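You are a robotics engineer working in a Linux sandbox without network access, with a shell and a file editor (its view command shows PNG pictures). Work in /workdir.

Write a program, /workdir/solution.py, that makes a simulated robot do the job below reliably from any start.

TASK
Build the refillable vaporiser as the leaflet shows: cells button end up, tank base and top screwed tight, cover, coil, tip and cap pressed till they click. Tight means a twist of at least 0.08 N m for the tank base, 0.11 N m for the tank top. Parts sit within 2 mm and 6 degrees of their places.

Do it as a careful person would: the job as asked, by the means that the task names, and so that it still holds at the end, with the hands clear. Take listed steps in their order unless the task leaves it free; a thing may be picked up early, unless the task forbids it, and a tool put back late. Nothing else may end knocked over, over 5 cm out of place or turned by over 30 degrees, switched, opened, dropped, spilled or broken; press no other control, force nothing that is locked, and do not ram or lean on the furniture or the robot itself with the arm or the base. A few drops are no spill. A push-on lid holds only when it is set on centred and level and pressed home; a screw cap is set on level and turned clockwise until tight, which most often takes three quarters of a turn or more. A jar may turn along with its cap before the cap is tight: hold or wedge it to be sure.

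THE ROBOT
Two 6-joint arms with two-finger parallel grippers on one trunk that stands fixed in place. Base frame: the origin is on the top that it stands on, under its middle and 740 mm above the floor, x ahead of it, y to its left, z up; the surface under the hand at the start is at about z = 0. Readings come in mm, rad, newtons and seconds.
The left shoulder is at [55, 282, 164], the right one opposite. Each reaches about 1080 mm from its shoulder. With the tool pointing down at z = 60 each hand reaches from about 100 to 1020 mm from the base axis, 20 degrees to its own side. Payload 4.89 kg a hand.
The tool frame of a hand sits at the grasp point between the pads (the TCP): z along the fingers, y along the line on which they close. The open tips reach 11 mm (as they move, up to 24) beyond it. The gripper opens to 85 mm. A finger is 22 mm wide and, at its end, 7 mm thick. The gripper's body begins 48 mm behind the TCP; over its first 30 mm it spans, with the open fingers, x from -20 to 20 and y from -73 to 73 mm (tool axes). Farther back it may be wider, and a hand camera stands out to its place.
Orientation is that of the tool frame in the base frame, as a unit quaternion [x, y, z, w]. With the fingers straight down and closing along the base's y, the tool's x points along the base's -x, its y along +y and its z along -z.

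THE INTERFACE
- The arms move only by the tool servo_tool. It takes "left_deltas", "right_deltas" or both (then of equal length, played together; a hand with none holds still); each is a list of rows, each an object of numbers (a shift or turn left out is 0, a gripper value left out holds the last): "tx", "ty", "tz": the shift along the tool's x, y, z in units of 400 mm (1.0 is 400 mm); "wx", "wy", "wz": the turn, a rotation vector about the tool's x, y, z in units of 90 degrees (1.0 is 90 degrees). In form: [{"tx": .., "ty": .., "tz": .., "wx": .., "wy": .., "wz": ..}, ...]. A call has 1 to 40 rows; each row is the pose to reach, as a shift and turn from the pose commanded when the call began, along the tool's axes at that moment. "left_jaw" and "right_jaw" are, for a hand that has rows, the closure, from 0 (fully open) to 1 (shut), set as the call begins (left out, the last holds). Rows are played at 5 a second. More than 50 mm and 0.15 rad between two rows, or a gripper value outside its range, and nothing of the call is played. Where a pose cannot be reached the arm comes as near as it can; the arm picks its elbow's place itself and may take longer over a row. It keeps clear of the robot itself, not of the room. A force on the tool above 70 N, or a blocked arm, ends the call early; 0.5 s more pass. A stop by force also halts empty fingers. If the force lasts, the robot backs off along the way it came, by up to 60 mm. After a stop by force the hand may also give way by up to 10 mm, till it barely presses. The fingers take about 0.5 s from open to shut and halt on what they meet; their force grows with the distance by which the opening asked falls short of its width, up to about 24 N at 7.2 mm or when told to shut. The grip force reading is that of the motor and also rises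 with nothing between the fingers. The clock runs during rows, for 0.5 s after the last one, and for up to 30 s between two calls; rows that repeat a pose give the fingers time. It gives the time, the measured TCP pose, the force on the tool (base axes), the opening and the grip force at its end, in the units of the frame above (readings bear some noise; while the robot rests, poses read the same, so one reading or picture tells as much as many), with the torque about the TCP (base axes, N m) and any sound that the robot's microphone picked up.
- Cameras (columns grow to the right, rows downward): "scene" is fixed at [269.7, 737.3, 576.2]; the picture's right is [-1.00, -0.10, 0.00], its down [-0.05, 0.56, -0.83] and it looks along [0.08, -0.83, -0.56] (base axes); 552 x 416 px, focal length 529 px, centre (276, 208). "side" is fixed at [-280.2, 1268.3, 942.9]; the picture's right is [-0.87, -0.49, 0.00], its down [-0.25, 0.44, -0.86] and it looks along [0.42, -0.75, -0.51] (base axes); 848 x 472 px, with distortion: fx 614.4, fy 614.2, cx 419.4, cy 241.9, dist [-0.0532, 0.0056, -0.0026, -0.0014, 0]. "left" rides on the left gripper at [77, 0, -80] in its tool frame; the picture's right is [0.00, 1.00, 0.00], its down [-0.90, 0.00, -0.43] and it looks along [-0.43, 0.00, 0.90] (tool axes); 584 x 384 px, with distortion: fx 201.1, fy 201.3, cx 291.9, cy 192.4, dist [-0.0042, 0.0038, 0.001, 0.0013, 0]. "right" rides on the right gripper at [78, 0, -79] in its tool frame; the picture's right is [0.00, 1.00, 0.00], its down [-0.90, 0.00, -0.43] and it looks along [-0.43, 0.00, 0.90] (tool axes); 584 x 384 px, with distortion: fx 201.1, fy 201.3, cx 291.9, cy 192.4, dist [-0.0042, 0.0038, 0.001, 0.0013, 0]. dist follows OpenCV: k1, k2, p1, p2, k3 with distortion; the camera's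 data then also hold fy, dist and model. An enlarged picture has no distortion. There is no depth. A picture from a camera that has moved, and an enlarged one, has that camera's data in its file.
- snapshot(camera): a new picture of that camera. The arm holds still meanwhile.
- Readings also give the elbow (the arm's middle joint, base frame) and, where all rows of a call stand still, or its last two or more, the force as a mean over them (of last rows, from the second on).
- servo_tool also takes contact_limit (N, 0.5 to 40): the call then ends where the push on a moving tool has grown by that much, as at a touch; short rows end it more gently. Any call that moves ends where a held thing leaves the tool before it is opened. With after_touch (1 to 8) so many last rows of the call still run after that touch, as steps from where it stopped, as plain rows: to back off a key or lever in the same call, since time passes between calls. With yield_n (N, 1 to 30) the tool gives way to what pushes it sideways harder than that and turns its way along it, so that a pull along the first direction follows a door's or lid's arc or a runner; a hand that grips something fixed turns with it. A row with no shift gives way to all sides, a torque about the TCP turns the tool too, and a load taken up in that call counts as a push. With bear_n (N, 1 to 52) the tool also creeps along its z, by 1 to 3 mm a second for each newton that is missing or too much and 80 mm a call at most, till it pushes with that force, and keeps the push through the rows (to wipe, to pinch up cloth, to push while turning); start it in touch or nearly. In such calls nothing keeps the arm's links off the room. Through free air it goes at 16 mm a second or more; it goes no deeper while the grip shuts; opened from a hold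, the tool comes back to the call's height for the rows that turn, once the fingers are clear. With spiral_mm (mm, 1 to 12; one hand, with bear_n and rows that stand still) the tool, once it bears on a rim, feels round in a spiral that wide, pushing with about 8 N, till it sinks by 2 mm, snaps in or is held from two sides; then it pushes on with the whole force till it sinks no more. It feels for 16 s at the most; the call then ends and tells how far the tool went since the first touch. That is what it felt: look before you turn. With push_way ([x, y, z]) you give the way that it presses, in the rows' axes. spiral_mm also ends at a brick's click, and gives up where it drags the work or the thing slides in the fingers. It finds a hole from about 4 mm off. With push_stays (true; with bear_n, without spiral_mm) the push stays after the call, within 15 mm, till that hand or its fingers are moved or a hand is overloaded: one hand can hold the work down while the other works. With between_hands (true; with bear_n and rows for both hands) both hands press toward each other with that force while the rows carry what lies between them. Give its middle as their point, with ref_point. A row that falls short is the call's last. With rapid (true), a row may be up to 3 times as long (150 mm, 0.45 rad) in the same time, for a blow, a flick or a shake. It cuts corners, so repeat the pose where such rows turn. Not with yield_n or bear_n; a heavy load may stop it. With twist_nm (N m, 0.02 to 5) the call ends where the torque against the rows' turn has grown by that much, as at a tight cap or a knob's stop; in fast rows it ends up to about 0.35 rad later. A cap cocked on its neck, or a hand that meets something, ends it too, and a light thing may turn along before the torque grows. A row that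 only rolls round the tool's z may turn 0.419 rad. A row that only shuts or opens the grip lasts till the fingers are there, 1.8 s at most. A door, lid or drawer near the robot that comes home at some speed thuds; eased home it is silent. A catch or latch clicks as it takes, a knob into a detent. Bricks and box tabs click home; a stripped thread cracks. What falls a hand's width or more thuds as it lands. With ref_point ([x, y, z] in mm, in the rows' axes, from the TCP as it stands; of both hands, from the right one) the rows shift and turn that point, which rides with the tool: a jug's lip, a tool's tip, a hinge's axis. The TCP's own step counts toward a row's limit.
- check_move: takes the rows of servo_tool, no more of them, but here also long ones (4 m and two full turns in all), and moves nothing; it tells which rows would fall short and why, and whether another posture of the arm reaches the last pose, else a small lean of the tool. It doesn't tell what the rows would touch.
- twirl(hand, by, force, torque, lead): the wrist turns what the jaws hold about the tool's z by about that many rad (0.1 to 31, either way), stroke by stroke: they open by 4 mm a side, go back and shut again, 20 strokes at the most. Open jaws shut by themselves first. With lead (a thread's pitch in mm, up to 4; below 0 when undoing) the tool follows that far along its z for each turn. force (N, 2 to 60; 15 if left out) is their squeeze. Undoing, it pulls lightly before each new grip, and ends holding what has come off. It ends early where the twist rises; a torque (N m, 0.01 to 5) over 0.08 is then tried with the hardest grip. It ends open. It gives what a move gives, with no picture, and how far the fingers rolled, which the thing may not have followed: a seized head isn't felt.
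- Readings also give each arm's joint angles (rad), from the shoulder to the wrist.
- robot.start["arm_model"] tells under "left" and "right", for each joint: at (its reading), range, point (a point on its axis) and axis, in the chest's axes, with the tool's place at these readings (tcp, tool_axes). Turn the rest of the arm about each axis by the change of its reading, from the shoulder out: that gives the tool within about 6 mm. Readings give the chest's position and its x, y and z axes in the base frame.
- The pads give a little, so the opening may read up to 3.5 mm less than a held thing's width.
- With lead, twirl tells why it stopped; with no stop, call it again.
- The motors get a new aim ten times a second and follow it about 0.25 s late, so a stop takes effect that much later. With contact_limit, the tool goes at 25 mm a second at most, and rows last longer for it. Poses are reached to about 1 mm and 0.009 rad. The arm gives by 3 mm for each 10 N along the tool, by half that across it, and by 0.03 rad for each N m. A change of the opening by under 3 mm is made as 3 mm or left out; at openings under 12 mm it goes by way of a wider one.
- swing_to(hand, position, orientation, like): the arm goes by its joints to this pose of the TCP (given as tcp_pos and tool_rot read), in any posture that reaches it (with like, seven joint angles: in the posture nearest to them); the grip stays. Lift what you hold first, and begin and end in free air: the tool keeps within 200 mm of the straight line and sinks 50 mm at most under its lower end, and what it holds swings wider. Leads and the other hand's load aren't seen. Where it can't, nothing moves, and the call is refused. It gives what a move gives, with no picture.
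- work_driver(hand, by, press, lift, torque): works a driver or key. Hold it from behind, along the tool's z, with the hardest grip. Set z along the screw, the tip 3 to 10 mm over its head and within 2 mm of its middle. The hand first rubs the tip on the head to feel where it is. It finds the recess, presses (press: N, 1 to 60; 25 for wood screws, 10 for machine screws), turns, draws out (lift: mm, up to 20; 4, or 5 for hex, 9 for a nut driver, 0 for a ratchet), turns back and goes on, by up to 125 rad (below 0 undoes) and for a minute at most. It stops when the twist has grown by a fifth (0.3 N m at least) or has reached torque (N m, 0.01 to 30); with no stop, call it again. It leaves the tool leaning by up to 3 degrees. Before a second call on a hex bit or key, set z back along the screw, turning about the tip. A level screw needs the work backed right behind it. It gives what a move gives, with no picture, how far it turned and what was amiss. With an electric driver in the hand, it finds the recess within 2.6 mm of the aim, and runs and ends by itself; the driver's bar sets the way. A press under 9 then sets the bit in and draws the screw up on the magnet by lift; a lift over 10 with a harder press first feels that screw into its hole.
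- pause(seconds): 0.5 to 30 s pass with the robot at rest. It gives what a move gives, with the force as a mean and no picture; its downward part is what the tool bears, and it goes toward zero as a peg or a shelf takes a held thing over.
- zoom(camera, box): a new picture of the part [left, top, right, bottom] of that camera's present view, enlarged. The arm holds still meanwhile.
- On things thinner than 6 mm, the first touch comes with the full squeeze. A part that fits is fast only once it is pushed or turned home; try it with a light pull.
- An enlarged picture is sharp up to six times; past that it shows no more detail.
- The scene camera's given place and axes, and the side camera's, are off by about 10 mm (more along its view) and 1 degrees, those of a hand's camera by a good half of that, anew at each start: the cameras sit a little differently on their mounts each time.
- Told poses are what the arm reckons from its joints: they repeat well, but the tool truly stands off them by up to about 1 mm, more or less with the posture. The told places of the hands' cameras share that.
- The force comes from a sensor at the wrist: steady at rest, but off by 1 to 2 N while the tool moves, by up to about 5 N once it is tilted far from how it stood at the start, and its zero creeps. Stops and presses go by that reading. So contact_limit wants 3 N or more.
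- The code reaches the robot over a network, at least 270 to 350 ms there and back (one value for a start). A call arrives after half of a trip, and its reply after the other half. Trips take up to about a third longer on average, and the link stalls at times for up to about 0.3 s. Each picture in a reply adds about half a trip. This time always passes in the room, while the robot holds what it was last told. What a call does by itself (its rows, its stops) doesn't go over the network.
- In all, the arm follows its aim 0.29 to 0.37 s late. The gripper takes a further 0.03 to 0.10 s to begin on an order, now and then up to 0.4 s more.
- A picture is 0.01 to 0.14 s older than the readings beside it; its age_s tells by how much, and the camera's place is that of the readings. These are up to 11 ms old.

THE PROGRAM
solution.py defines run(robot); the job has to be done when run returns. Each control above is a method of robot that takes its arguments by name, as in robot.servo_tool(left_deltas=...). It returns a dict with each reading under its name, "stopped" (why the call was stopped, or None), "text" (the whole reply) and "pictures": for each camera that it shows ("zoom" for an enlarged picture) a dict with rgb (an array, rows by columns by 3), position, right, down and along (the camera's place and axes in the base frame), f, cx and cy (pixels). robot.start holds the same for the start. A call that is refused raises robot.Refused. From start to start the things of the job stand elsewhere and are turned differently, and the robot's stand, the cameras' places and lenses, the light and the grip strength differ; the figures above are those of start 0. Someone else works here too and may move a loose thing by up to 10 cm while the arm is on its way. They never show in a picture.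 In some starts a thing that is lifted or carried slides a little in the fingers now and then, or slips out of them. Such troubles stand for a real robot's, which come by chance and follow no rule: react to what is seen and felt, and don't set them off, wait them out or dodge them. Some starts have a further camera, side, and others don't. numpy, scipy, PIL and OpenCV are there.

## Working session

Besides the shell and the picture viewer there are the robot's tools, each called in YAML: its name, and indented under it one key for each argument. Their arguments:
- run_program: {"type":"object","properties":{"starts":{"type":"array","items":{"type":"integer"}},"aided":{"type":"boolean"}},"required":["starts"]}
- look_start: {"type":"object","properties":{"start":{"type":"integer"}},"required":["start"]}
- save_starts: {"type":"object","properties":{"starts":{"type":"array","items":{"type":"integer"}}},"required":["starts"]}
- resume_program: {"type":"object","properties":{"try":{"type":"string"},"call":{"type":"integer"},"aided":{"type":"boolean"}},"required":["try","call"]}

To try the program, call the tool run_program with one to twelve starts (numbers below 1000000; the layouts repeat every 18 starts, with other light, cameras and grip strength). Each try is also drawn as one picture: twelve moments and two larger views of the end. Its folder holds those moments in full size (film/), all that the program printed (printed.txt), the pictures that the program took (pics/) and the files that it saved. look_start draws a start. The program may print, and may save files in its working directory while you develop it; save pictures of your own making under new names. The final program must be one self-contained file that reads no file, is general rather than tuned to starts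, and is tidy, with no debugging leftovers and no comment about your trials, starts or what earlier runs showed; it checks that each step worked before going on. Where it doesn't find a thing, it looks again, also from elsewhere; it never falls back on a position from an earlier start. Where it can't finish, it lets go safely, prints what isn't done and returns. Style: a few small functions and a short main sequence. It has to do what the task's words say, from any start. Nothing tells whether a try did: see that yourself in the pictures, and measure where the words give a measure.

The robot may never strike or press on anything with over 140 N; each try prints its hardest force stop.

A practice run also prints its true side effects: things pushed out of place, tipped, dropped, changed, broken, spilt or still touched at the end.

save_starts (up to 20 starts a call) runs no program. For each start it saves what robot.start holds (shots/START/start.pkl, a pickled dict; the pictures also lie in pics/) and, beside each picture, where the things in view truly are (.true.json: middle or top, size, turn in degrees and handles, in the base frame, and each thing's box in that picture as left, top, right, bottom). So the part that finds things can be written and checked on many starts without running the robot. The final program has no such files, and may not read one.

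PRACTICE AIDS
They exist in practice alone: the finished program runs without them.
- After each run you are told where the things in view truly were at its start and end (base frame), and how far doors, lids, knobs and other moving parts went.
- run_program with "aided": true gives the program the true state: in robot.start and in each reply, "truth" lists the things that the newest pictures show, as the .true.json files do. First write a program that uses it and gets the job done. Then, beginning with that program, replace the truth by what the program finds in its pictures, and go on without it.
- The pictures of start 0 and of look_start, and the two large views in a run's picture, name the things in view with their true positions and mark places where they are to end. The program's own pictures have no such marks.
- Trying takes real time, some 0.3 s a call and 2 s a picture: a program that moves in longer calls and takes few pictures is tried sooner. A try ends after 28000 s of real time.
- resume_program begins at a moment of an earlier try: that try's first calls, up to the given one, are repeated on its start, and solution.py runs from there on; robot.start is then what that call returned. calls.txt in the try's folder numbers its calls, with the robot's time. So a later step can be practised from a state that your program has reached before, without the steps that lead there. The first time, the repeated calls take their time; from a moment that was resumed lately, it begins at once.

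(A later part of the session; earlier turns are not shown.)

View /workdir/pics/m.png

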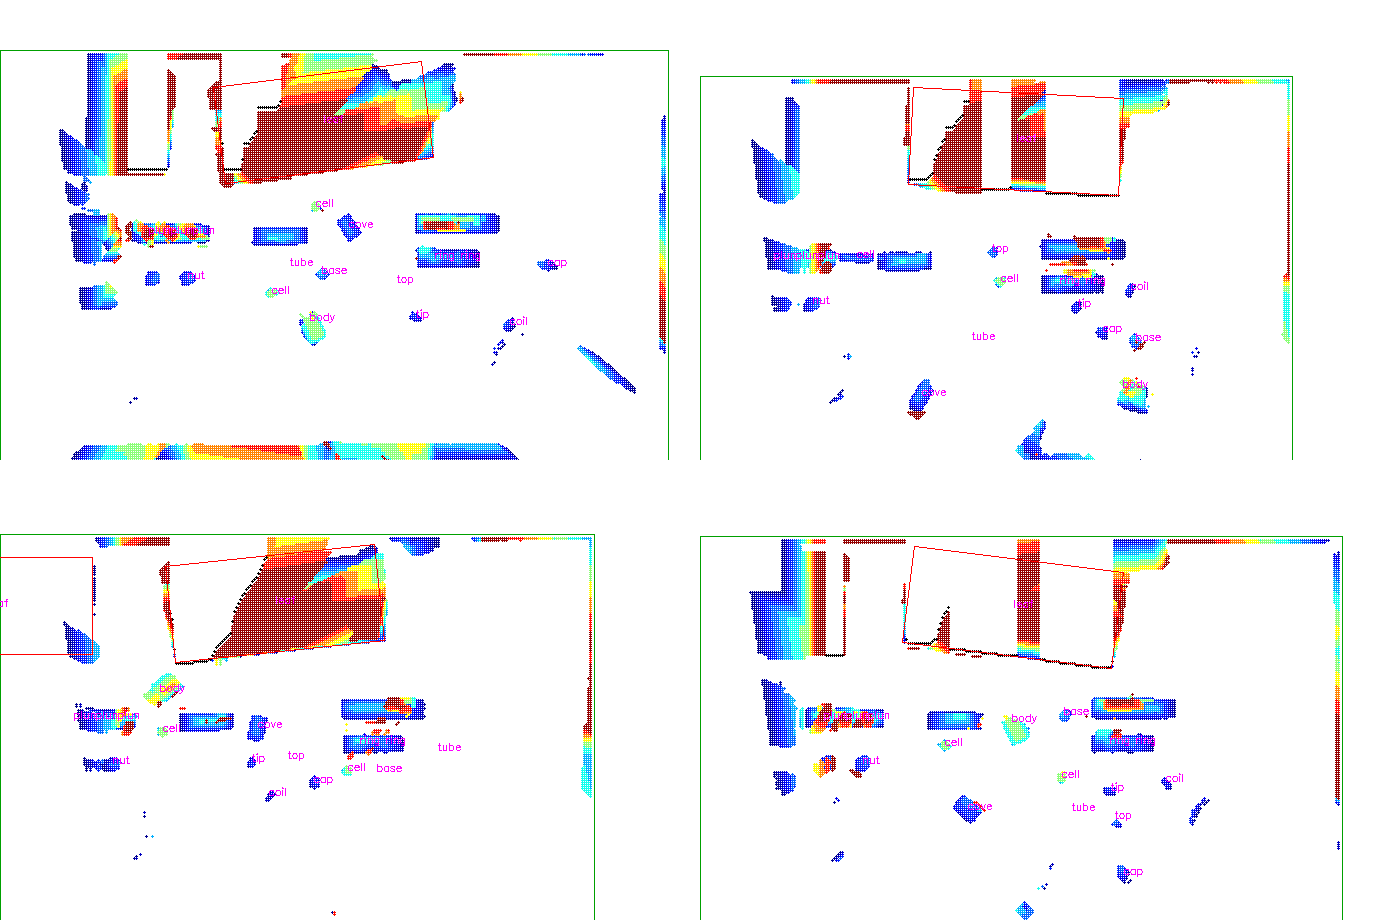

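```bash
cd /workdir; ls; ls src dev; wc -l src/*.py
```

```text
dev
layouts.py
pics
runs
shots
solution.py
src
start0
dev:
M006.pkl
c1.py
c2.py
cal1.py
cal2.py
cal_005_start15_left_cam.pkl
cal_005_start15_left_tcp.pkl
cal_005_start15_right_cam.pkl
cal_005_start15_right_tcp.pkl
cal_005_start3_left_cam.pkl
cal_005_start3_left_tcp.pkl
cal_005_start3_right_cam.pkl
cal_005_start3_right_tcp.pkl
col.py
crops.py
dbg.py
e1.py
e2.py
e3.py
explib.py
kin.py
ks.py
lib.py
m1.py
mosaic.py
mount0.npy
mount1.npy
mount10.npy
mount11.npy
mount12.npy
mount13.npy
mount14.npy
mount15.npy
mount16.npy
mount17.npy
mount2.npy
mount3.npy
mount4.npy
mount5.npy
mount6.npy
mount7.npy
mount8.npy
mount9.npy
ortho.py
p1.py
sheet.py
stations.py
tail_a.py
tail_b.py
vis0.py
x1.py
x2.py
x3.py
x4.py

src:
10_geometry.py
20_parts.py
30_arm.py
40_vision.py
45_chart.py
50_motion.py
   81 src/10_geometry.py
  190 src/20_parts.py
   86 src/30_arm.py
  223 src/40_vision.py
   56 src/45_chart.py
  191 src/50_motion.py
  827 total
```

```bash
cd /workdir; cat src/10_geometry.py src/20_parts.py src/30_arm.py
```

```text
"""Builds the refillable vaporiser of the leaflet. Lengths are in mm, angles in rad."""
import itertools
from dataclasses import dataclass, field
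from functools import cached_property

import cv2
import numpy as np
from numpy.linalg import inv, norm
from scipy import ndimage
from scipy.optimize import least_squares
from scipy.spatial import cKDTree
from scipy.spatial.transform import Rotation

X, Y, Z = np.eye(3)
DEG = np.pi / 180


class Setback(Exception):
    """A step went wrong in a way that a new look and a new try may mend."""


# ------------------------------------------------------------------ geometry

def vec(*values):
    return np.array(values, float)


def unit(v):
    return v / (norm(v, axis=-1, keepdims=True) + 1e-12)


def turn(rotation_vector):
    return cv2.Rodrigues(np.asarray(rotation_vector, float))[0]


def rotation_vector(R):
    return Rotation.from_matrix(R).as_rotvec()


def angle_between(a, b):
    return np.arccos(np.clip(unit(a) @ unit(b), -1, 1))


def pose(place=(0, 0, 0), axes=np.eye(3)):
    T = np.eye(4)
    T[:3, :3], T[:3, 3] = axes, place
    return T


def carry(T, points):
    return points @ T[:3, :3].T + T[:3, 3]


def shifted(T, shift):
    return pose(shift) @ T


def turned(T, rotation, pivot):
    return pose(pivot, turn(rotation)) @ pose(-pivot) @ T


def heading(yaw, pitch=0.0):
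    """Axes of a tool that points down and leans by pitch, its camera trailing."""
    return turn(yaw * Z) @ turn(-pitch * Y) @ np.diag([-1.0, 1.0, -1.0])


def yaw_of(direction):
    return np.arctan2(direction[1], direction[0])


def circle(count):
    return np.arange(count) * 2 * np.pi / count


def between(a, b, step, turn_step=0.13):
    """Poses on the straight way from a to b, without a."""
    shift, rotation = b[:3, 3] - a[:3, 3], rotation_vector(b[:3, :3] @ a[:3, :3].T)
    count = int(max(norm(shift) / step, norm(rotation) / turn_step)) + 1
    return [pose(a[:3, 3] + k * shift, turn(k * rotation) @ a[:3, :3]) for k in np.arange(1, count + 1) / count]


# --------------------------------------------------------------------- parts

class Turned:
    """A solid of revolution. Outside and bore are lists of (radius, height), from below upward."""

    def __init__(self, outside, bore=((0, 0),), at=(0, 0, 0), opaque=True):
        self.outside, self.bore, self.at, self.opaque = vec(*outside), vec(*bore), vec(*at), opaque

    def raised(self, shift):
        return Turned(self.outside, self.bore, self.at + shift, self.opaque)

    def contains(self, points):
        p = points - self.at
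        r, z = np.hypot(p[..., 0], p[..., 1]), p[..., 2]
        outer = np.interp(z, self.outside[:, 1], self.outside[:, 0], left=0, right=0)
        return (r < outer) & (r >= np.interp(z, self.bore[:, 1], self.bore[:, 0]))

    def lines(self, eye):
        """Its circles, and its flanks as seen from the eye, as lists of points."""
        found = []
        for r, z in np.vstack([self.outside, self.bore]):
            a = np.linspace(0, 2 * np.pi, int(6 * r) + 1)
            found.append(np.c_[r * np.cos(a), r * np.sin(a), np.full(len(a), z)])
        eye = eye - self.at
        for (r0, z0), (r1, z1) in zip(self.outside, self.outside[1:]):
            if z1 - z0 > 1.5 and r0 == r1 and r0 < norm(eye[:2]):
                for a in yaw_of(eye) + np.arccos(r0 / norm(eye[:2])) * vec(1, -1):
                    found.append(np.linspace(*(vec(r0 * np.cos(a), r0 * np.sin(a), z) for z in (z0, z1)), int(z1 - z0) + 1))
        return [line + self.at for line in found]

    def skin(self):
        heights = np.union1d(self.outside[:, 1], np.arange(self.outside[0, 1], self.outside[-1, 1], 3))
        rings = np.vstack([self.outside, np.c_[np.interp(heights, self.outside[:, 1], self.outside[:, 0]), heights]])
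        return self.at + vec(*[(r * np.cos(a), r * np.sin(a), z) for r, z in rings for a in circle(24)])


class Block:
    """A box between two corners."""
    opaque = True

    def __init__(self, low, high):
        self.low, self.high = vec(*low), vec(*high)

    def raised(self, shift):
        return Block(self.low + shift, self.high + shift)

    def contains(self, points):
        return ((points > self.low) & (points < self.high)).all(-1)

    def lines(self, eye):
        corners = vec(*itertools.product(*zip(self.low, self.high)))
        return [np.linspace(a, b, int(norm(a - b) / 1.5) + 2)
                for a, b in itertools.combinations(corners, 2) if (a != b).sum() == 1]

    def skin(self):
        grid = vec(*itertools.product(*(np.linspace(a, b, int((b - a) / 3) + 2) for a, b in zip(self.low, self.high))))
        return grid[~self.contains(grid)]


def ring(inner, outer, height, chamfer):
    return Turned([(outer - chamfer, 0), (outer, chamfer), (outer, height - chamfer), (outer - chamfer, height)],
                  [(inner + chamfer, 0), (inner, chamfer), (inner, height - chamfer), (inner + chamfer, height)])


def mark(radius, at):
    return Turned([(radius, 0)], at=at, opaque=False)


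def outline(pieces, eye, screens=()):
    """The edge points of a shape that the eye can see, and their directions."""
    lines = [line for piece in pieces for line in piece.lines(eye) if len(line) > 1]
    points = np.vstack([(line[1:] + line[:-1]) / 2 for line in lines])
    ways = unit(np.vstack([np.diff(line, axis=0) for line in lines]))
    rays = points[:, None] + unit(eye - points)[:, None] * np.geomspace(0.5, 70, 28)[:, None]
    hidden = np.zeros(len(points), bool)
    for piece, into in [(piece, np.eye(4)) for piece in pieces] + list(screens):
        if piece.opaque:
            hidden |= piece.contains(carry(into, rays)).any(1)
    return points[~hidden], ways[~hidden]


@dataclass(eq=False)
class Part:
    """A part of the kit. Its frame lies at the middle of its foot, z up as it is built in."""
    name: str
    pieces: list
    colour: str
    seat: tuple = (0, 0, 0)         # where its foot ends, in the body's frame
    width: float = 0                # between the pads
    grip: float = 0                 # height of the fingertips over its foot
    squeeze: float = 9              # by how much the jaws are asked to undercut the width
    slack: float = 3                # how far over its seat it may rest once it has entered
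    tamp: float = 0                 # the jaws' opening for pressing it down
    clicks: bool = False
    twist: float = 0                # N m to screw it to
    tilts: tuple = (0, 90, 180)     # degrees, at which it can rest on the bench
    post: float = 0                 # height of the post that it is stored on
    patches: tuple = ()             # (colour, block) where it has another colour
    place: np.ndarray = None        # its pose on the bench, once it is found
    mistaken: list = field(default_factory=list)

    def __post_init__(self):
        self.skin = np.vstack([piece.skin() for piece in self.pieces])
        self.height = self.skin[:, 2].max()
        self.middle = Z * self.height / 2
        self.size = norm(self.skin - self.middle, axis=1).max()
        self.round = not isinstance(self.pieces[0], Block)
        self.seat = vec(*self.seat)

    def absorb(self, part):
        self.pieces = self.pieces + [piece.raised(part.seat) for piece in part.pieces]
        self.__post_init__()

    def contains(self, points):
        return np.any([piece.contains(points) for piece in self.pieces], 0)

    def outposts(self, T):
        """A few points of its skin, at the pose T."""
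        return carry(T, self.skin[::len(self.skin) // 40 + 1])

    def resting(self, spot, axes, level=0.0):
        """Its pose with these axes and its middle over the spot."""
        T = pose(vec(*spot[:2], 0) - axes @ self.middle, axes)
        return shifted(T, (level - carry(T, self.skin)[:, 2].min()) * Z)

    def rests(self, spot):
        """The ways in which it may rest at a spot."""
        ways = [(0, 0, self.post)] * (self.post > 0)
        for tilt in self.tilts:
            count = 1 if self.round and tilt % 180 == 0 else 12 if self.size < 30 else 24
            ways += [(yaw, tilt * DEG, 0) for yaw in circle(count)]
        return [self.resting(spot, turn(yaw * Z) @ turn(tilt * (Y if self.round else X)), level) for yaw, tilt, level in ways]

    def looks(self, eye):
        """Points at which the eye should see each of its colours, and points just beside it."""
        toward = unit(self.middle - eye)
        across = unit(np.cross(toward, vec(.3, .5, .1)))
        steps = np.linspace(-1.25, 1.25, 27) * self.size
        plane = self.middle + steps[:, None, None] * across + steps[:, None] * np.cross(toward, across)
        rays = plane[:, :, None] + unit(plane - eye)[:, :, None] * np.linspace(-self.size, self.size, 44)[:, None]
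        inside = self.contains(rays)
        hit = inside.any(2)
        points = rays[hit][np.arange(hit.sum()), inside[hit].argmax(1)]
        colours = np.full(len(points), self.colour, object)
        for colour, block in self.patches:
            colours[block.contains(points)] = colour
        groups = {colour: points[colours == colour] for colour in set(colours) - {None}}
        beside = ndimage.binary_dilation(hit, iterations=2) & ~ndimage.binary_dilation(hit)
        return {colour: group for colour, group in groups.items() if len(group) > 3}, plane[beside]


def band(colour, low, high):
    return colour, Block((-50, -50, low), (50, 50, high))


BAYS, STACK = (-28.0, -4.5), 25.8


def make_kit():
    """The body, and the other parts in the leaflet's order."""
    body = [Block((-42, -16, 0), (9, 16, 60)), Block((9.6, -16, 0), (42, 16, 76)),
            mark(11, (STACK, 0, 76)), mark(5.1, (STACK, 0, 76))] + [mark(10.5, (x, 0, 60)) for x in BAYS]
    cell = [Turned([(8.3, 0), (9, .7), (9, 53.5), (9, 59.5), (9, 63.2), (8.3, 64), (7, 64), (4, 64), (4, 65)])]
    cover = [Block((-25.4, -16, 0), (25.4, 16, 15.4))] + [mark(10, (x, 0, 0)) for x in (-12, 12)]
    base = [Turned([(3.5, 0), (3.5, 4.5), (15, 4.5), (15, 14), (14.5, 14.5), (12.5, 14.5), (12.5, 21.1), (11.4, 21.5),
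                    (11.4, 29.6), (10.5, 30.5)], [(0, 19), (6.2, 19), (6.2, 29.4), (7.3, 30.5)])]
    coil = [Turned([(5.2, 0), (6, .8), (6, 3.3), (6, 4.3), (6, 7), (6, 26), (5.1, 27)], [(0, 20), (3.1, 20), (3.1, 27)])]
    tube = [Turned([(14, 0), (14, 26)], [(11.6, 0), (11.6, 26)], opaque=False)]
    top = [Turned([(9, 0), (9, 8.5), (11.4, 8.5), (11.4, 12), (15, 12), (15, 23.4), (14.4, 24)],
                  [(7.2, 0), (6.2, 1), (6.2, 9), (0, 9), (0, 17), (5.2, 17), (5.2, 22.9), (6.3, 24)])]
    tip = [Turned([(4.3, 0), (5, .7), (5, 6), (7.5, 6), (7.5, 21.2), (6.7, 22)], [(2.6, 0), (2.6, 21.1), (3.5, 22)])]
    cap = [Turned([(10.25, 0), (10.25, 12.6), (8.8, 14)], [(7.8, 0), (7.8, 12), (0, 12)])]
    cells = [Part(name, cell, "green", (x, 0, 6.3), 18, 55, patches=[band("grey", 53.5, 59.5), band(None, 62, 66)])
             for name, x in zip(("first cell", "second cell"), BAYS)]
    return [
        Part("body", body, "red", tilts=(0,), patches=[(None, Block((9, -50, -1), (50, 50, 200))), band(None, 60, 200)]),
        *cells,
        Part("cover", cover, "grey", (-16.5, 0, 60), 32, 4, slack=4, clicks=True),
        Part("tank base", base, "grey", (STACK, 0, 71.5), 25, 15.5, slack=6, twist=.15, tilts=(0, 21, 103, 180),
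             patches=[band("yellow", -1, 4.4)]),
        Part("air ring", [ring(12.8, 15.3, 7, .5)], "yellow", (STACK, 0, 86), 30.6, 1.2, tamp=26.5, tilts=(0,), post=14),
        Part("coil", coil, "yellow", (STACK, 0, 92), 12, 13, slack=4, clicks=True, patches=[band("grey", 7, 28)]),
        Part("seal ring", [ring(11.6, 14.4, 3.6, .9)], "orange", (STACK, 0, 93), 28.8, 0, squeeze=1.5, slack=4,
             tamp=24.5, tilts=(0,), post=14),
        Part("tube", tube, "glass", (STACK, 0, 96.6), 28, 12, tamp=20, tilts=(0, 90), patches=[band("table", -1, 25)]),
        Part("tank top", top, "grey", (STACK, 0, 111), 30, 13, slack=7, twist=.17),
        Part("drip tip", tip, "grey", (STACK, 0, 129), 15, 9, slack=4, clicks=True),
        Part("dust cap", cap, "yellow", (STACK, 0, 140), 20.5, 3, squeeze=2.5, slack=6, clicks=True)]


# ------------------------------------------------------- the arms' geometry

SHOULDER = vec(60, -420, 164)
JOINT_LOW = vec(-2.9, -1.55, 0.25, -1.05, 0.35, -2.98)
JOINT_HIGH = vec(2.9, 1.85, 2.78, 4.65, 2.75, 2.98)
MAST = np.array([(0, 0, 15, 58), (0, 0, 55, 45)] + [(x, 0, 88, 30) for x in range(-110, 51, 20)]
                + [(-0.25 * (z - 90), 0, z, 26) for z in range(110, 1000, 25)], float)


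def arm_spheres(joints, side):
    """For rows of joint angles: spheres (x, y, z, radius) that fill the arm, and the tool's poses."""
    pan, lift, elbow, wrist, bend, roll = (angle[:, None] for angle in np.atleast_2d(joints).T)
    out, inward = np.cos(pan) * X + np.sin(pan) * Y, np.cos(pan) * Y - np.sin(pan) * X
    droop = lift + elbow - wrist
    link = np.cos(droop) * out - np.sin(droop) * Z
    along = np.sin(bend) * np.cross(inward, link) + np.cos(bend) * inward
    across = -np.cos(roll) * link - np.sin(roll) * np.cross(along, link)
    upper = 425 * (np.sin(lift) * out + np.cos(lift) * Z)
    fore = 392 * (np.sin(lift + elbow) * out + np.cos(lift + elbow) * Z)
    knee = SHOULDER + 7 * inward + upper
    hub = knee + fore + 127 * inward + 100 * link
    spheres = ([(SHOULDER + k * inward, 66) for k in (0, 70, 140)] + [(SHOULDER - 125 * Z + 0 * out, 78)]
               + [(SHOULDER + 138 * inward + k * upper, 56) for k in np.arange(1, 8) / 8]
               + [(knee + k * inward, 61) for k in (5, 70, 135)] + [(knee + k * fore, 45) for k in np.arange(1, 9) / 9]
               + [(knee + fore + k * inward, 47) for k in (-15, 35, 85, 130)] + [(hub - k * link, 47) for k in (50, 120)]
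               + [(hub + k * along, 46) for k in (-15, 35, 85)])
    mirror = vec(1, -side, 1)
    tool = np.tile(np.eye(4), (len(out), 1, 1))
    tool[:, :3, 0], tool[:, :3, 2], tool[:, :3, 3] = across * mirror, along * mirror, (hub + 242 * along) * mirror
    tool[:, :3, 1] = np.cross(tool[:, :3, 2], tool[:, :3, 0])
    return np.stack([np.c_[at * mirror, np.full(len(out), r)] for at, r in spheres], 1), tool


def joints_for(tool, side, limited=True):
    """The joint angles (elbow up) for a pose of the tool, or None."""
    mirror = vec(1, -side, 1)
    across, along = tool[:3, 0] * mirror, tool[:3, 2] * mirror
    hub = tool[:3, 3] * mirror - 242 * along - SHOULDER
    reach = np.sqrt(max(hub[0] ** 2 + hub[1] ** 2 - 134 ** 2, 0))
    pan = yaw_of(hub) - np.arctan2(134, reach)
    out, inward = vec(np.cos(pan), np.sin(pan), 0), vec(-np.sin(pan), np.cos(pan), 0)
    droop = np.arctan2(-along @ out, -along[2])
    link = np.cos(droop) * out - np.sin(droop) * Z
    far, high = reach - 100 * np.cos(droop), hub[2] + 100 * np.sin(droop)
    elbow = np.arccos(np.clip((far ** 2 + high ** 2 - 425 ** 2 - 392 ** 2) / (2 * 425 * 392), -1, 1))
    lift = np.arctan2(far, high) - np.arctan2(392 * np.sin(elbow), 425 + 392 * np.cos(elbow))
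    roll = np.arctan2(-across @ np.cross(along, link), -across @ link)
    joints = vec(pan, lift, elbow, lift + elbow - droop, angle_between(along, inward), roll)
    return joints if not limited or (reach > 60 and (joints > JOINT_LOW).all() and (joints < JOINT_HIGH).all()) else None


def fingertip(opening):
    """How far the fingertips reach beyond the grasp point."""
    return np.sqrt(57.5 ** 2 - (opening / 2 - 5.7) ** 2) - 33


def pad_spheres(opening):
    return vec(*[(x, side * (opening / 2 + 3.4), fingertip(opening) - back, 3.8)
                 for x in (-7.5, -2.5, 2.5, 7.5) for side in (-1, 1) for back in (3.5, 9, 15, 24, 33)])


def hand_spheres(opening):
    """Camera, palm and finger links, in the tool's frame."""
    y, z = opening / 2, fingertip(opening)
    half = ([(0, 25, -68, 24), (0, 54, -84, 22)] + [(x, y + 10, z - back, 6) for x in (-3, 3) for back in (19, 27, 35)]
            + [(0, y + 16 + k * (40 - y), z - 48 - k * (z + 16), 16) for k in (0, .33, .67, 1)]
            + [(x, y + 8, z - 52, 13) for x in (-8, 8)])
    return vec((83, 0, -92, 33), (50, 0, -125, 18), (0, 0, -120, 44), (0, 0, -88, 40),
               *half, *[(x, -y, z, r) for x, y, z, r in half])


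def finger_blocks(opening):
    y, z = opening / 2, fingertip(opening)
    return [Block((-11.5, low, -60), (11.5, low + 12, z + .5)) for low in (y - .3, -y - 11.7)]


def spheres_at(tools, spheres):
    places = np.einsum("nij,kj->nki", tools[:, :3, :3], spheres[:, :3]) + tools[:, None, :3, 3]
    return np.dstack([places, np.broadcast_to(spheres[:, 3], places.shape[:2])])


def gap_between(a, b):
    """The least gap between two sets of spheres, for each row."""
    return (norm(a[..., :, None, :3] - b[..., None, :, :3], axis=-1) - a[..., :, None, 3] - b[..., None, :, 3]).min((-1, -2))
```

```bash
cd /workdir; cat src/40_vision.py src/45_chart.py
```

```text
# ------------------------------------------------------------------ pictures

LENS_LEAN = 25.5 * DEG
NOMINAL_MOUNT = pose((77, 0, -80), turn(-LENS_LEAN * Y) @ turn(np.pi / 2 * Z))
HUES = {"red": (-29, 11), "orange": (-4, 9), "yellow": (18, 11), "green": (125, 28)}     # degrees: middle, half width


def ramp(value, nothing, all_of_it):
    return np.clip((value - nothing) / (all_of_it - nothing), 0, 1)


def sample(image, pixels):
    flat = np.resize(pixels.astype(np.float32).reshape(-1, 2), (pixels.size // 2048 + 1, 1024, 2))
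    values = cv2.remap(image, flat, None, cv2.INTER_LINEAR, borderMode=cv2.BORDER_REPLICATE)
    return values.reshape(-1, *image.shape[2:])[:pixels.size // 2].reshape(*pixels.shape[:-1], *image.shape[2:])


def tints(rgb):
    """How warm, how green and how light each pixel is. The first two don't change with the exposure."""
    red, green, blue = np.moveaxis(np.log(cv2.GaussianBlur(np.float32(rgb), (0, 0), 0.8) + 10), -1, 0)
    return red - blue, green - (red + blue) / 2, (red + green + blue) / 3


def colour_maps(rgb, table_tint, pixels_per_mm):
    """For each colour's name, how clearly each pixel shows it, from 0 to 1."""
    warm, green, light = tints(rgb)
    hue, vivid = np.arctan2(green, warm) / DEG, ramp(np.hypot(warm, green), .15, .3)
    maps = {name: vivid * ramp(abs(hue - middle), half + 3, half - 3) for name, (middle, half) in HUES.items()}
    table = ramp(warm / table_tint[0], .5, .7) * ramp(abs(green - table_tint[1]), .16, .1) * ramp(light, 3.4, 3.7)
    blurred = cv2.GaussianBlur(light, (0, 0), max(0.8, 0.5 * pixels_per_mm))
    window, fringe = (np.ones((int(mm * pixels_per_mm) | 1,) * 2, np.uint8) for mm in (7, 5))
    ridge = cv2.morphologyEx(blurred, cv2.MORPH_TOPHAT, window)
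    glass = ramp(ridge, .025, .08) * (cv2.erode(table, fringe) > .3)
    return dict(maps, table=table, glass=glass, grey=np.clip(1 - table - sum(maps.values()), 0, 1))


class View:
    """A picture from a hand's camera, with the robot as it stood at that time."""

    def __init__(self, picture, hand):
        self.rgb, self.focal = np.asarray(picture["rgb"]), picture["f"]
        self.centre = vec(picture["cx"], picture["cy"]) - 0.5
        self.hand, self.tool, self.opening = hand, hand.tool, hand.opening
        self.robot = np.vstack([hand.spheres(), hand.other.spheres(), MAST])
        self.size = vec(*self.rgb.shape[1::-1])
        self.blurs = {}

    @property
    def camera(self):
        return self.tool @ self.hand.mount

    @cached_property
    def maps(self):
        return colour_maps(self.rgb, self.hand.bench.tint, self.focal / max(self.camera[2, 3], 200))

    @cached_property
    def unscreened(self):
        """A coarse mask of the pixels in which the robot doesn't show."""
        grid = np.moveaxis(np.mgrid[0:self.size[1]:4, 0:self.size[0]:4][::-1], 0, -1)
        rays = unit(np.dstack([(grid - self.centre) / self.focal, np.ones(grid.shape[:2])]))
        middles, radii = carry(inv(self.camera), self.robot[:, :3]), self.robot[:, 3] + 3
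        outside = norm(middles, axis=1) > radii + 5
        limits = np.sqrt(norm(middles[outside], axis=1) ** 2 - radii[outside] ** 2)
        return np.float32((rays @ middles[outside].T < limits).all(-1))

    def pixels(self, in_camera):
        return self.centre + self.focal * in_camera[..., :2] / np.maximum(in_camera[..., 2:], 1)

    def project(self, points):
        return self.pixels(carry(inv(self.camera), points))

    def shows(self, pixels):
        return ((pixels > 1) & (pixels < self.size - 2)).all(-1)

    def shows_freely(self, pixels):
        return self.shows(pixels) & (sample(self.unscreened, pixels / 4) > .9)

    def colours(self, pixels, blur):
        if blur not in self.blurs:
            self.blurs[blur] = cv2.GaussianBlur(np.sqrt(self.rgb + np.float32(8)) * 20, (0, 0), blur)
        return sample(self.blurs[blur], pixels)

    def trace(self, pieces, in_camera):
        """The visible edge points of a shape, their pixels and their normals in the picture."""
        screens = [(block, self.hand.mount @ in_camera) for block in finger_blocks(self.opening)]
        points, ways = outline(pieces, inv(in_camera)[:3, 3], screens)
        pixels = self.pixels(carry(in_camera, points))
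        normals = unit(self.pixels(carry(in_camera, points + 0.1 * ways)) - pixels)[:, ::-1] * (1, -1)
        return points, pixels, normals

    def nearest_edges(self, pixels, normals, reach):
        """How far along each normal the nearest clear edge lies, and how clear it is (0 to 1)."""
        steps = np.arange(-reach - 1, reach + 1.1, 0.5)
        rays = pixels[:, None] + normals[:, None] * steps[:, None]
        profile = sum(self.colours(rays + k * normals[:, None, ::-1] * (1, -1), 1.0) for k in (-1.5, 0, 1.5)) / 3
        slope = norm(profile[:, 2:] - profile[:, :-2], axis=2)
        before, at, after, steps = slope[:, :-2], slope[:, 1:-1], slope[:, 2:], steps[2:-2]
        clear = ((at >= before) & (at > after)) * at ** 2 / (at ** 2 + 9)
        best = np.arange(len(at)), np.argmax(clear * at ** 0.25 * np.exp(-(steps / reach) ** 2), 1)
        finer = 0.25 * (after - before)[best] / np.maximum((2 * at - before - after)[best], 1e-6)
        return steps[best[1]] + np.clip(finer, -.25, .25), clear[best] * self.shows(pixels)


# ------------------------------------------------------------ fitting shapes

class Sight:
    """How a part at about a given pose should show in a view. It rates stacks of poses near that one, from 0 to 1."""

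    def __init__(self, view, part, T):
        self.view, self.part, self.in_camera = view, part, inv(view.camera) @ T

    @cached_property
    def edges(self):
        points, _, normals = self.view.trace(self.part.pieces, self.in_camera)
        return [rows[::len(rows) // 130 + 1] for rows in (points, normals)]

    @cached_property
    def looks(self):
        return self.part.looks(inv(self.in_camera)[:3, 3])

    def pixels(self, points, poses):
        poses = inv(self.view.camera) @ poses
        return self.view.pixels(points @ poses[:, :3, :3].transpose(0, 2, 1) + poses[:, None, :3, 3])

    def rate_edges(self, poses, grain):
        points, normals = self.edges
        if len(points) < 10:
            return np.zeros(len(poses))
        pixels = self.pixels(points, poses)
        blur = max(1.0, round(0.5 * grain * self.view.focal / norm(self.in_camera[:3, 3])))
        across, along = (norm(self.view.colours(pixels + way * blur, blur) - self.view.colours(pixels - way * blur, blur), axis=-1)
                         for way in (normals, normals[:, ::-1] * (1, -1)))
        return (np.maximum(across - along, 0) / (across + 6) * self.view.shows(pixels)).mean(1)

    def rate_colours(self, poses):
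        def share(colour, points):
            return sample(self.view.maps[colour], self.pixels(points[::len(points) // 50 + 1], poses)).mean(1)
        groups, beside = self.looks
        if not groups or not len(beside):
            return np.zeros(len(poses))
        within = np.prod([share(*group) + .02 for group in groups.items()], 0) ** (1 / len(groups))
        return within * (1 - share(self.part.colour, beside))


def around(T, pivot, reach, count, turns=(0,), axes=(X, Y)):
    """A stack of poses near T: shifted within reach along two axes, and turned about the third."""
    steps = np.linspace(-reach, reach, count)
    shifts = np.zeros((count * count, 4, 4))
    shifts[:, :3, 3] = vec(*itertools.product(steps, steps)) @ vec(*axes)
    return np.vstack([turned(T, angle * np.cross(*axes), carry(T, pivot)) + shifts for angle in turns])


def search(views, part, T, reach, turning=0.0):
    """The pose near T, on the same level, at which the part's edges and colours fit best, and its rating."""
    sights = [Sight(view, part, T) for view in views]
    while reach > 0.4:
        poses = around(T, part.middle, reach, 7, np.unique(np.linspace(-turning, turning, 5)))
        ratings = np.mean([sight.rate_edges(poses, reach / 3) * sight.rate_colours(poses) for sight in sights], 0)
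        T, reach, turning = poses[ratings.argmax()], reach / 2.5, turning / 2.5
    return T, ratings.max()


def nudged(T, change, pivot=np.zeros(3)):
    """T after a shift and a turn (three numbers each, in the outer axes) about one of its own points."""
    return shifted(turned(T, change[3:6], carry(T, pivot)), change[:3])


def fit(views, part, guess, leeway, frame=np.eye(4)):
    """Lays the part's edges on those of the pictures, within a leeway of shift and turn along the frame's axes.
    Returns its pose, and the share of its edges that the pictures bear out."""
    def placed(x):
        return frame @ nudged(inv(frame) @ guess, x * leeway, part.middle)

    def misfit(x):
        rows, T = [x], placed(x)
        for view, points, edges, normals, clear in matches:
            miss = ((view.project(carry(T, points)) - edges) * normals).sum(1)
            rows.append(clear * miss / np.sqrt((1 + abs(miss)) * len(miss) / 150))
        return np.concatenate(rows)
    x = np.zeros(6)
    for reach in (6, 4, 2.5, 2):
        matches, borne = [], [[0]]
        for view in views:
            points, pixels, normals = view.trace(part.pieces, inv(view.camera) @ placed(x))
            if len(points) > 10:
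                offsets, clear = view.nearest_edges(pixels, normals, reach)
                matches.append((view, points, pixels + normals * offsets[:, None], normals, clear))
                borne.append(clear * (abs(offsets) < 1.3))
        x = least_squares(misfit, x, max_nfev=8).x
    return placed(x), np.concatenate(borne).mean()


def views_of(views, point, radius):
    """The views that show a ball round the point most nearly."""
    rim = point + radius * np.vstack([np.eye(3), -np.eye(3)])
    whole = [view for view in views if view.shows_freely(view.project(rim)).sum() >= 5]
    return sorted(whole, key=lambda view: norm(view.camera[:3, 3] - point))[:4]


def identify(views, part, spots, reach):
    """How the part rests near one of the spots, and the rating of that."""
    guesses = []
    for spot in spots:
        for T in part.rests(spot):
            if chosen := views_of(views, carry(T, part.middle), part.size / 2):
                poses = around(T, part.middle, reach, int(np.clip(reach * 14 / part.size, 7, 17)) | 1)
                ratings = np.mean([Sight(view, part, T).rate_colours(poses) for view in chosen], 0)
                guesses.append((ratings.max() * len(chosen) / (len(chosen) + .5), poses[ratings.argmax()], chosen))
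    guesses.sort(key=lambda guess: -guess[0])
    found, tried = [(None, 0.0)], []
    for first, T, chosen in guesses:
        alike = sum(norm(T[:3, 3] - S[:3, 3]) < part.size and abs(T[2, 2] - S[2, 2]) < .01 for S in tried)
        if first > guesses[0][0] / 2 and alike < 2 and len(tried) < 12:
            tried.append(T)
            upright = abs(T[2, 2]) > .99 and part.round
            T, rating = search(chosen, part, T, 3 + part.size / 12, 0 if upright else min(.3, 8 / part.size))
            doubts = sum(norm(T[:2, 3] - spot[:2]) < 20 for spot in part.mistaken)
            found.append((T, rating * 0.6 ** doubts * len(chosen) / (len(chosen) + .5)))
            TRIED.append(found[-1] + (first,))
    return max(found, key=lambda pair: pair[1])


TRIED = []
# ------------------------------------------------------- charting the bench

def grid(step):
    """Points of the bench top, by x and y."""
    x, y = np.mgrid[-120:800:step, -760:640:step].astype(np.float32)
    return np.dstack([x, y, 0 * x])


def gather(views, colour, points):
    """For each view, how clearly it shows the colour at each point; NaN where it doesn't show the point."""
    shown = np.full((len(views), *points.shape[:-1]), np.nan, np.float32)
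    for view, values in zip(views, shown):
        pixels = view.project(points)
        free = view.shows_freely(pixels)
        values[free] = sample(view.maps[colour], pixels[free])
    return shown


def table_tint(views):
    points = grid(10)[18:48, 45:105]
    pixels = [(view, (seen := view.project(points))[view.shows_freely(seen)]) for view in views]
    return np.median(np.vstack([sample(np.dstack(tints(view.rgb)[:2]), at) for view, at in pixels]), 0)


def chart(bench, views):
    """Finds walls, leaflets and clutter: space is free where a view sees the table through it."""
    def blocked(points):
        return np.fmax.reduce(gather(views, "table", points)) < .5
    top = grid(4)
    table = ndimage.binary_opening(np.fmax.reduce(gather(views, "table", top)) > .5, np.ones((7, 7)))
    bench.back_wall = top[table.sum(1) > 10, 0, 0].max()
    bench.right_wall = top[0, table.sum(0) > 10, 1].min()
    far = top[top[:, 0, 0] > 330]
    board = np.all([blocked(far + height * vec(BOARD_SLOPE, 0, 1)) for height in (2, 15, 40, 80, 130, 180)], 0)
    board = ndimage.binary_opening(board, np.ones((1, 9)))
    bench.rows, bench.board_edge = far[0, :, 1], np.where(board, far[..., 0] - 3, 2000).min(0)
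    near = (top[..., 0] < np.minimum(bench.board_edge, bench.back_wall) - 6) & (top[..., 1] > bench.right_wall + 6)
    footing = top[ndimage.binary_dilation(blocked(top + 2 * Z), iterations=3) & near]
    layers = [footing + height * Z for height in (2, 8, 14, 20, 28, 38, 50, 65, 80, 95, 110, 125)]
    bench.clutter = np.vstack([layer[blocked(layer)] for layer in layers])


def likely_spots(views, part, others):
    """The places where the views agree on a patch of the part's colour that no other part accounts for."""
    points = grid(3)
    spread = min(part.size / 2.2, 12) / 3
    score = np.zeros(points.shape[:2], np.float32)
    for height in {part.height if part.colour == "glass" else 8, part.post + 3 if part.post else 8}:
        shown = gather(views, part.colour, points + height * Z)
        mean = np.nansum(shown, 0) / (np.isfinite(shown).sum(0) + .5)
        score = np.maximum(score, ndimage.gaussian_filter(mean, spread) - ndimage.gaussian_filter(mean, 2.5 * spread))
    peaks = (score == ndimage.maximum_filter(score, 7)) & (score > 0.01)
    spots = points[peaks][np.argsort(-score[peaks])]
    taken = cKDTree(np.vstack([carry(other.place, other.skin)[:, :2] for other in others] + [vec(0, 0)]))
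    bench = views[0].hand.bench
    return [spot for spot in spots if taken.query(spot[:2])[0] > 8 and bench.holds(spot)][:8]
```

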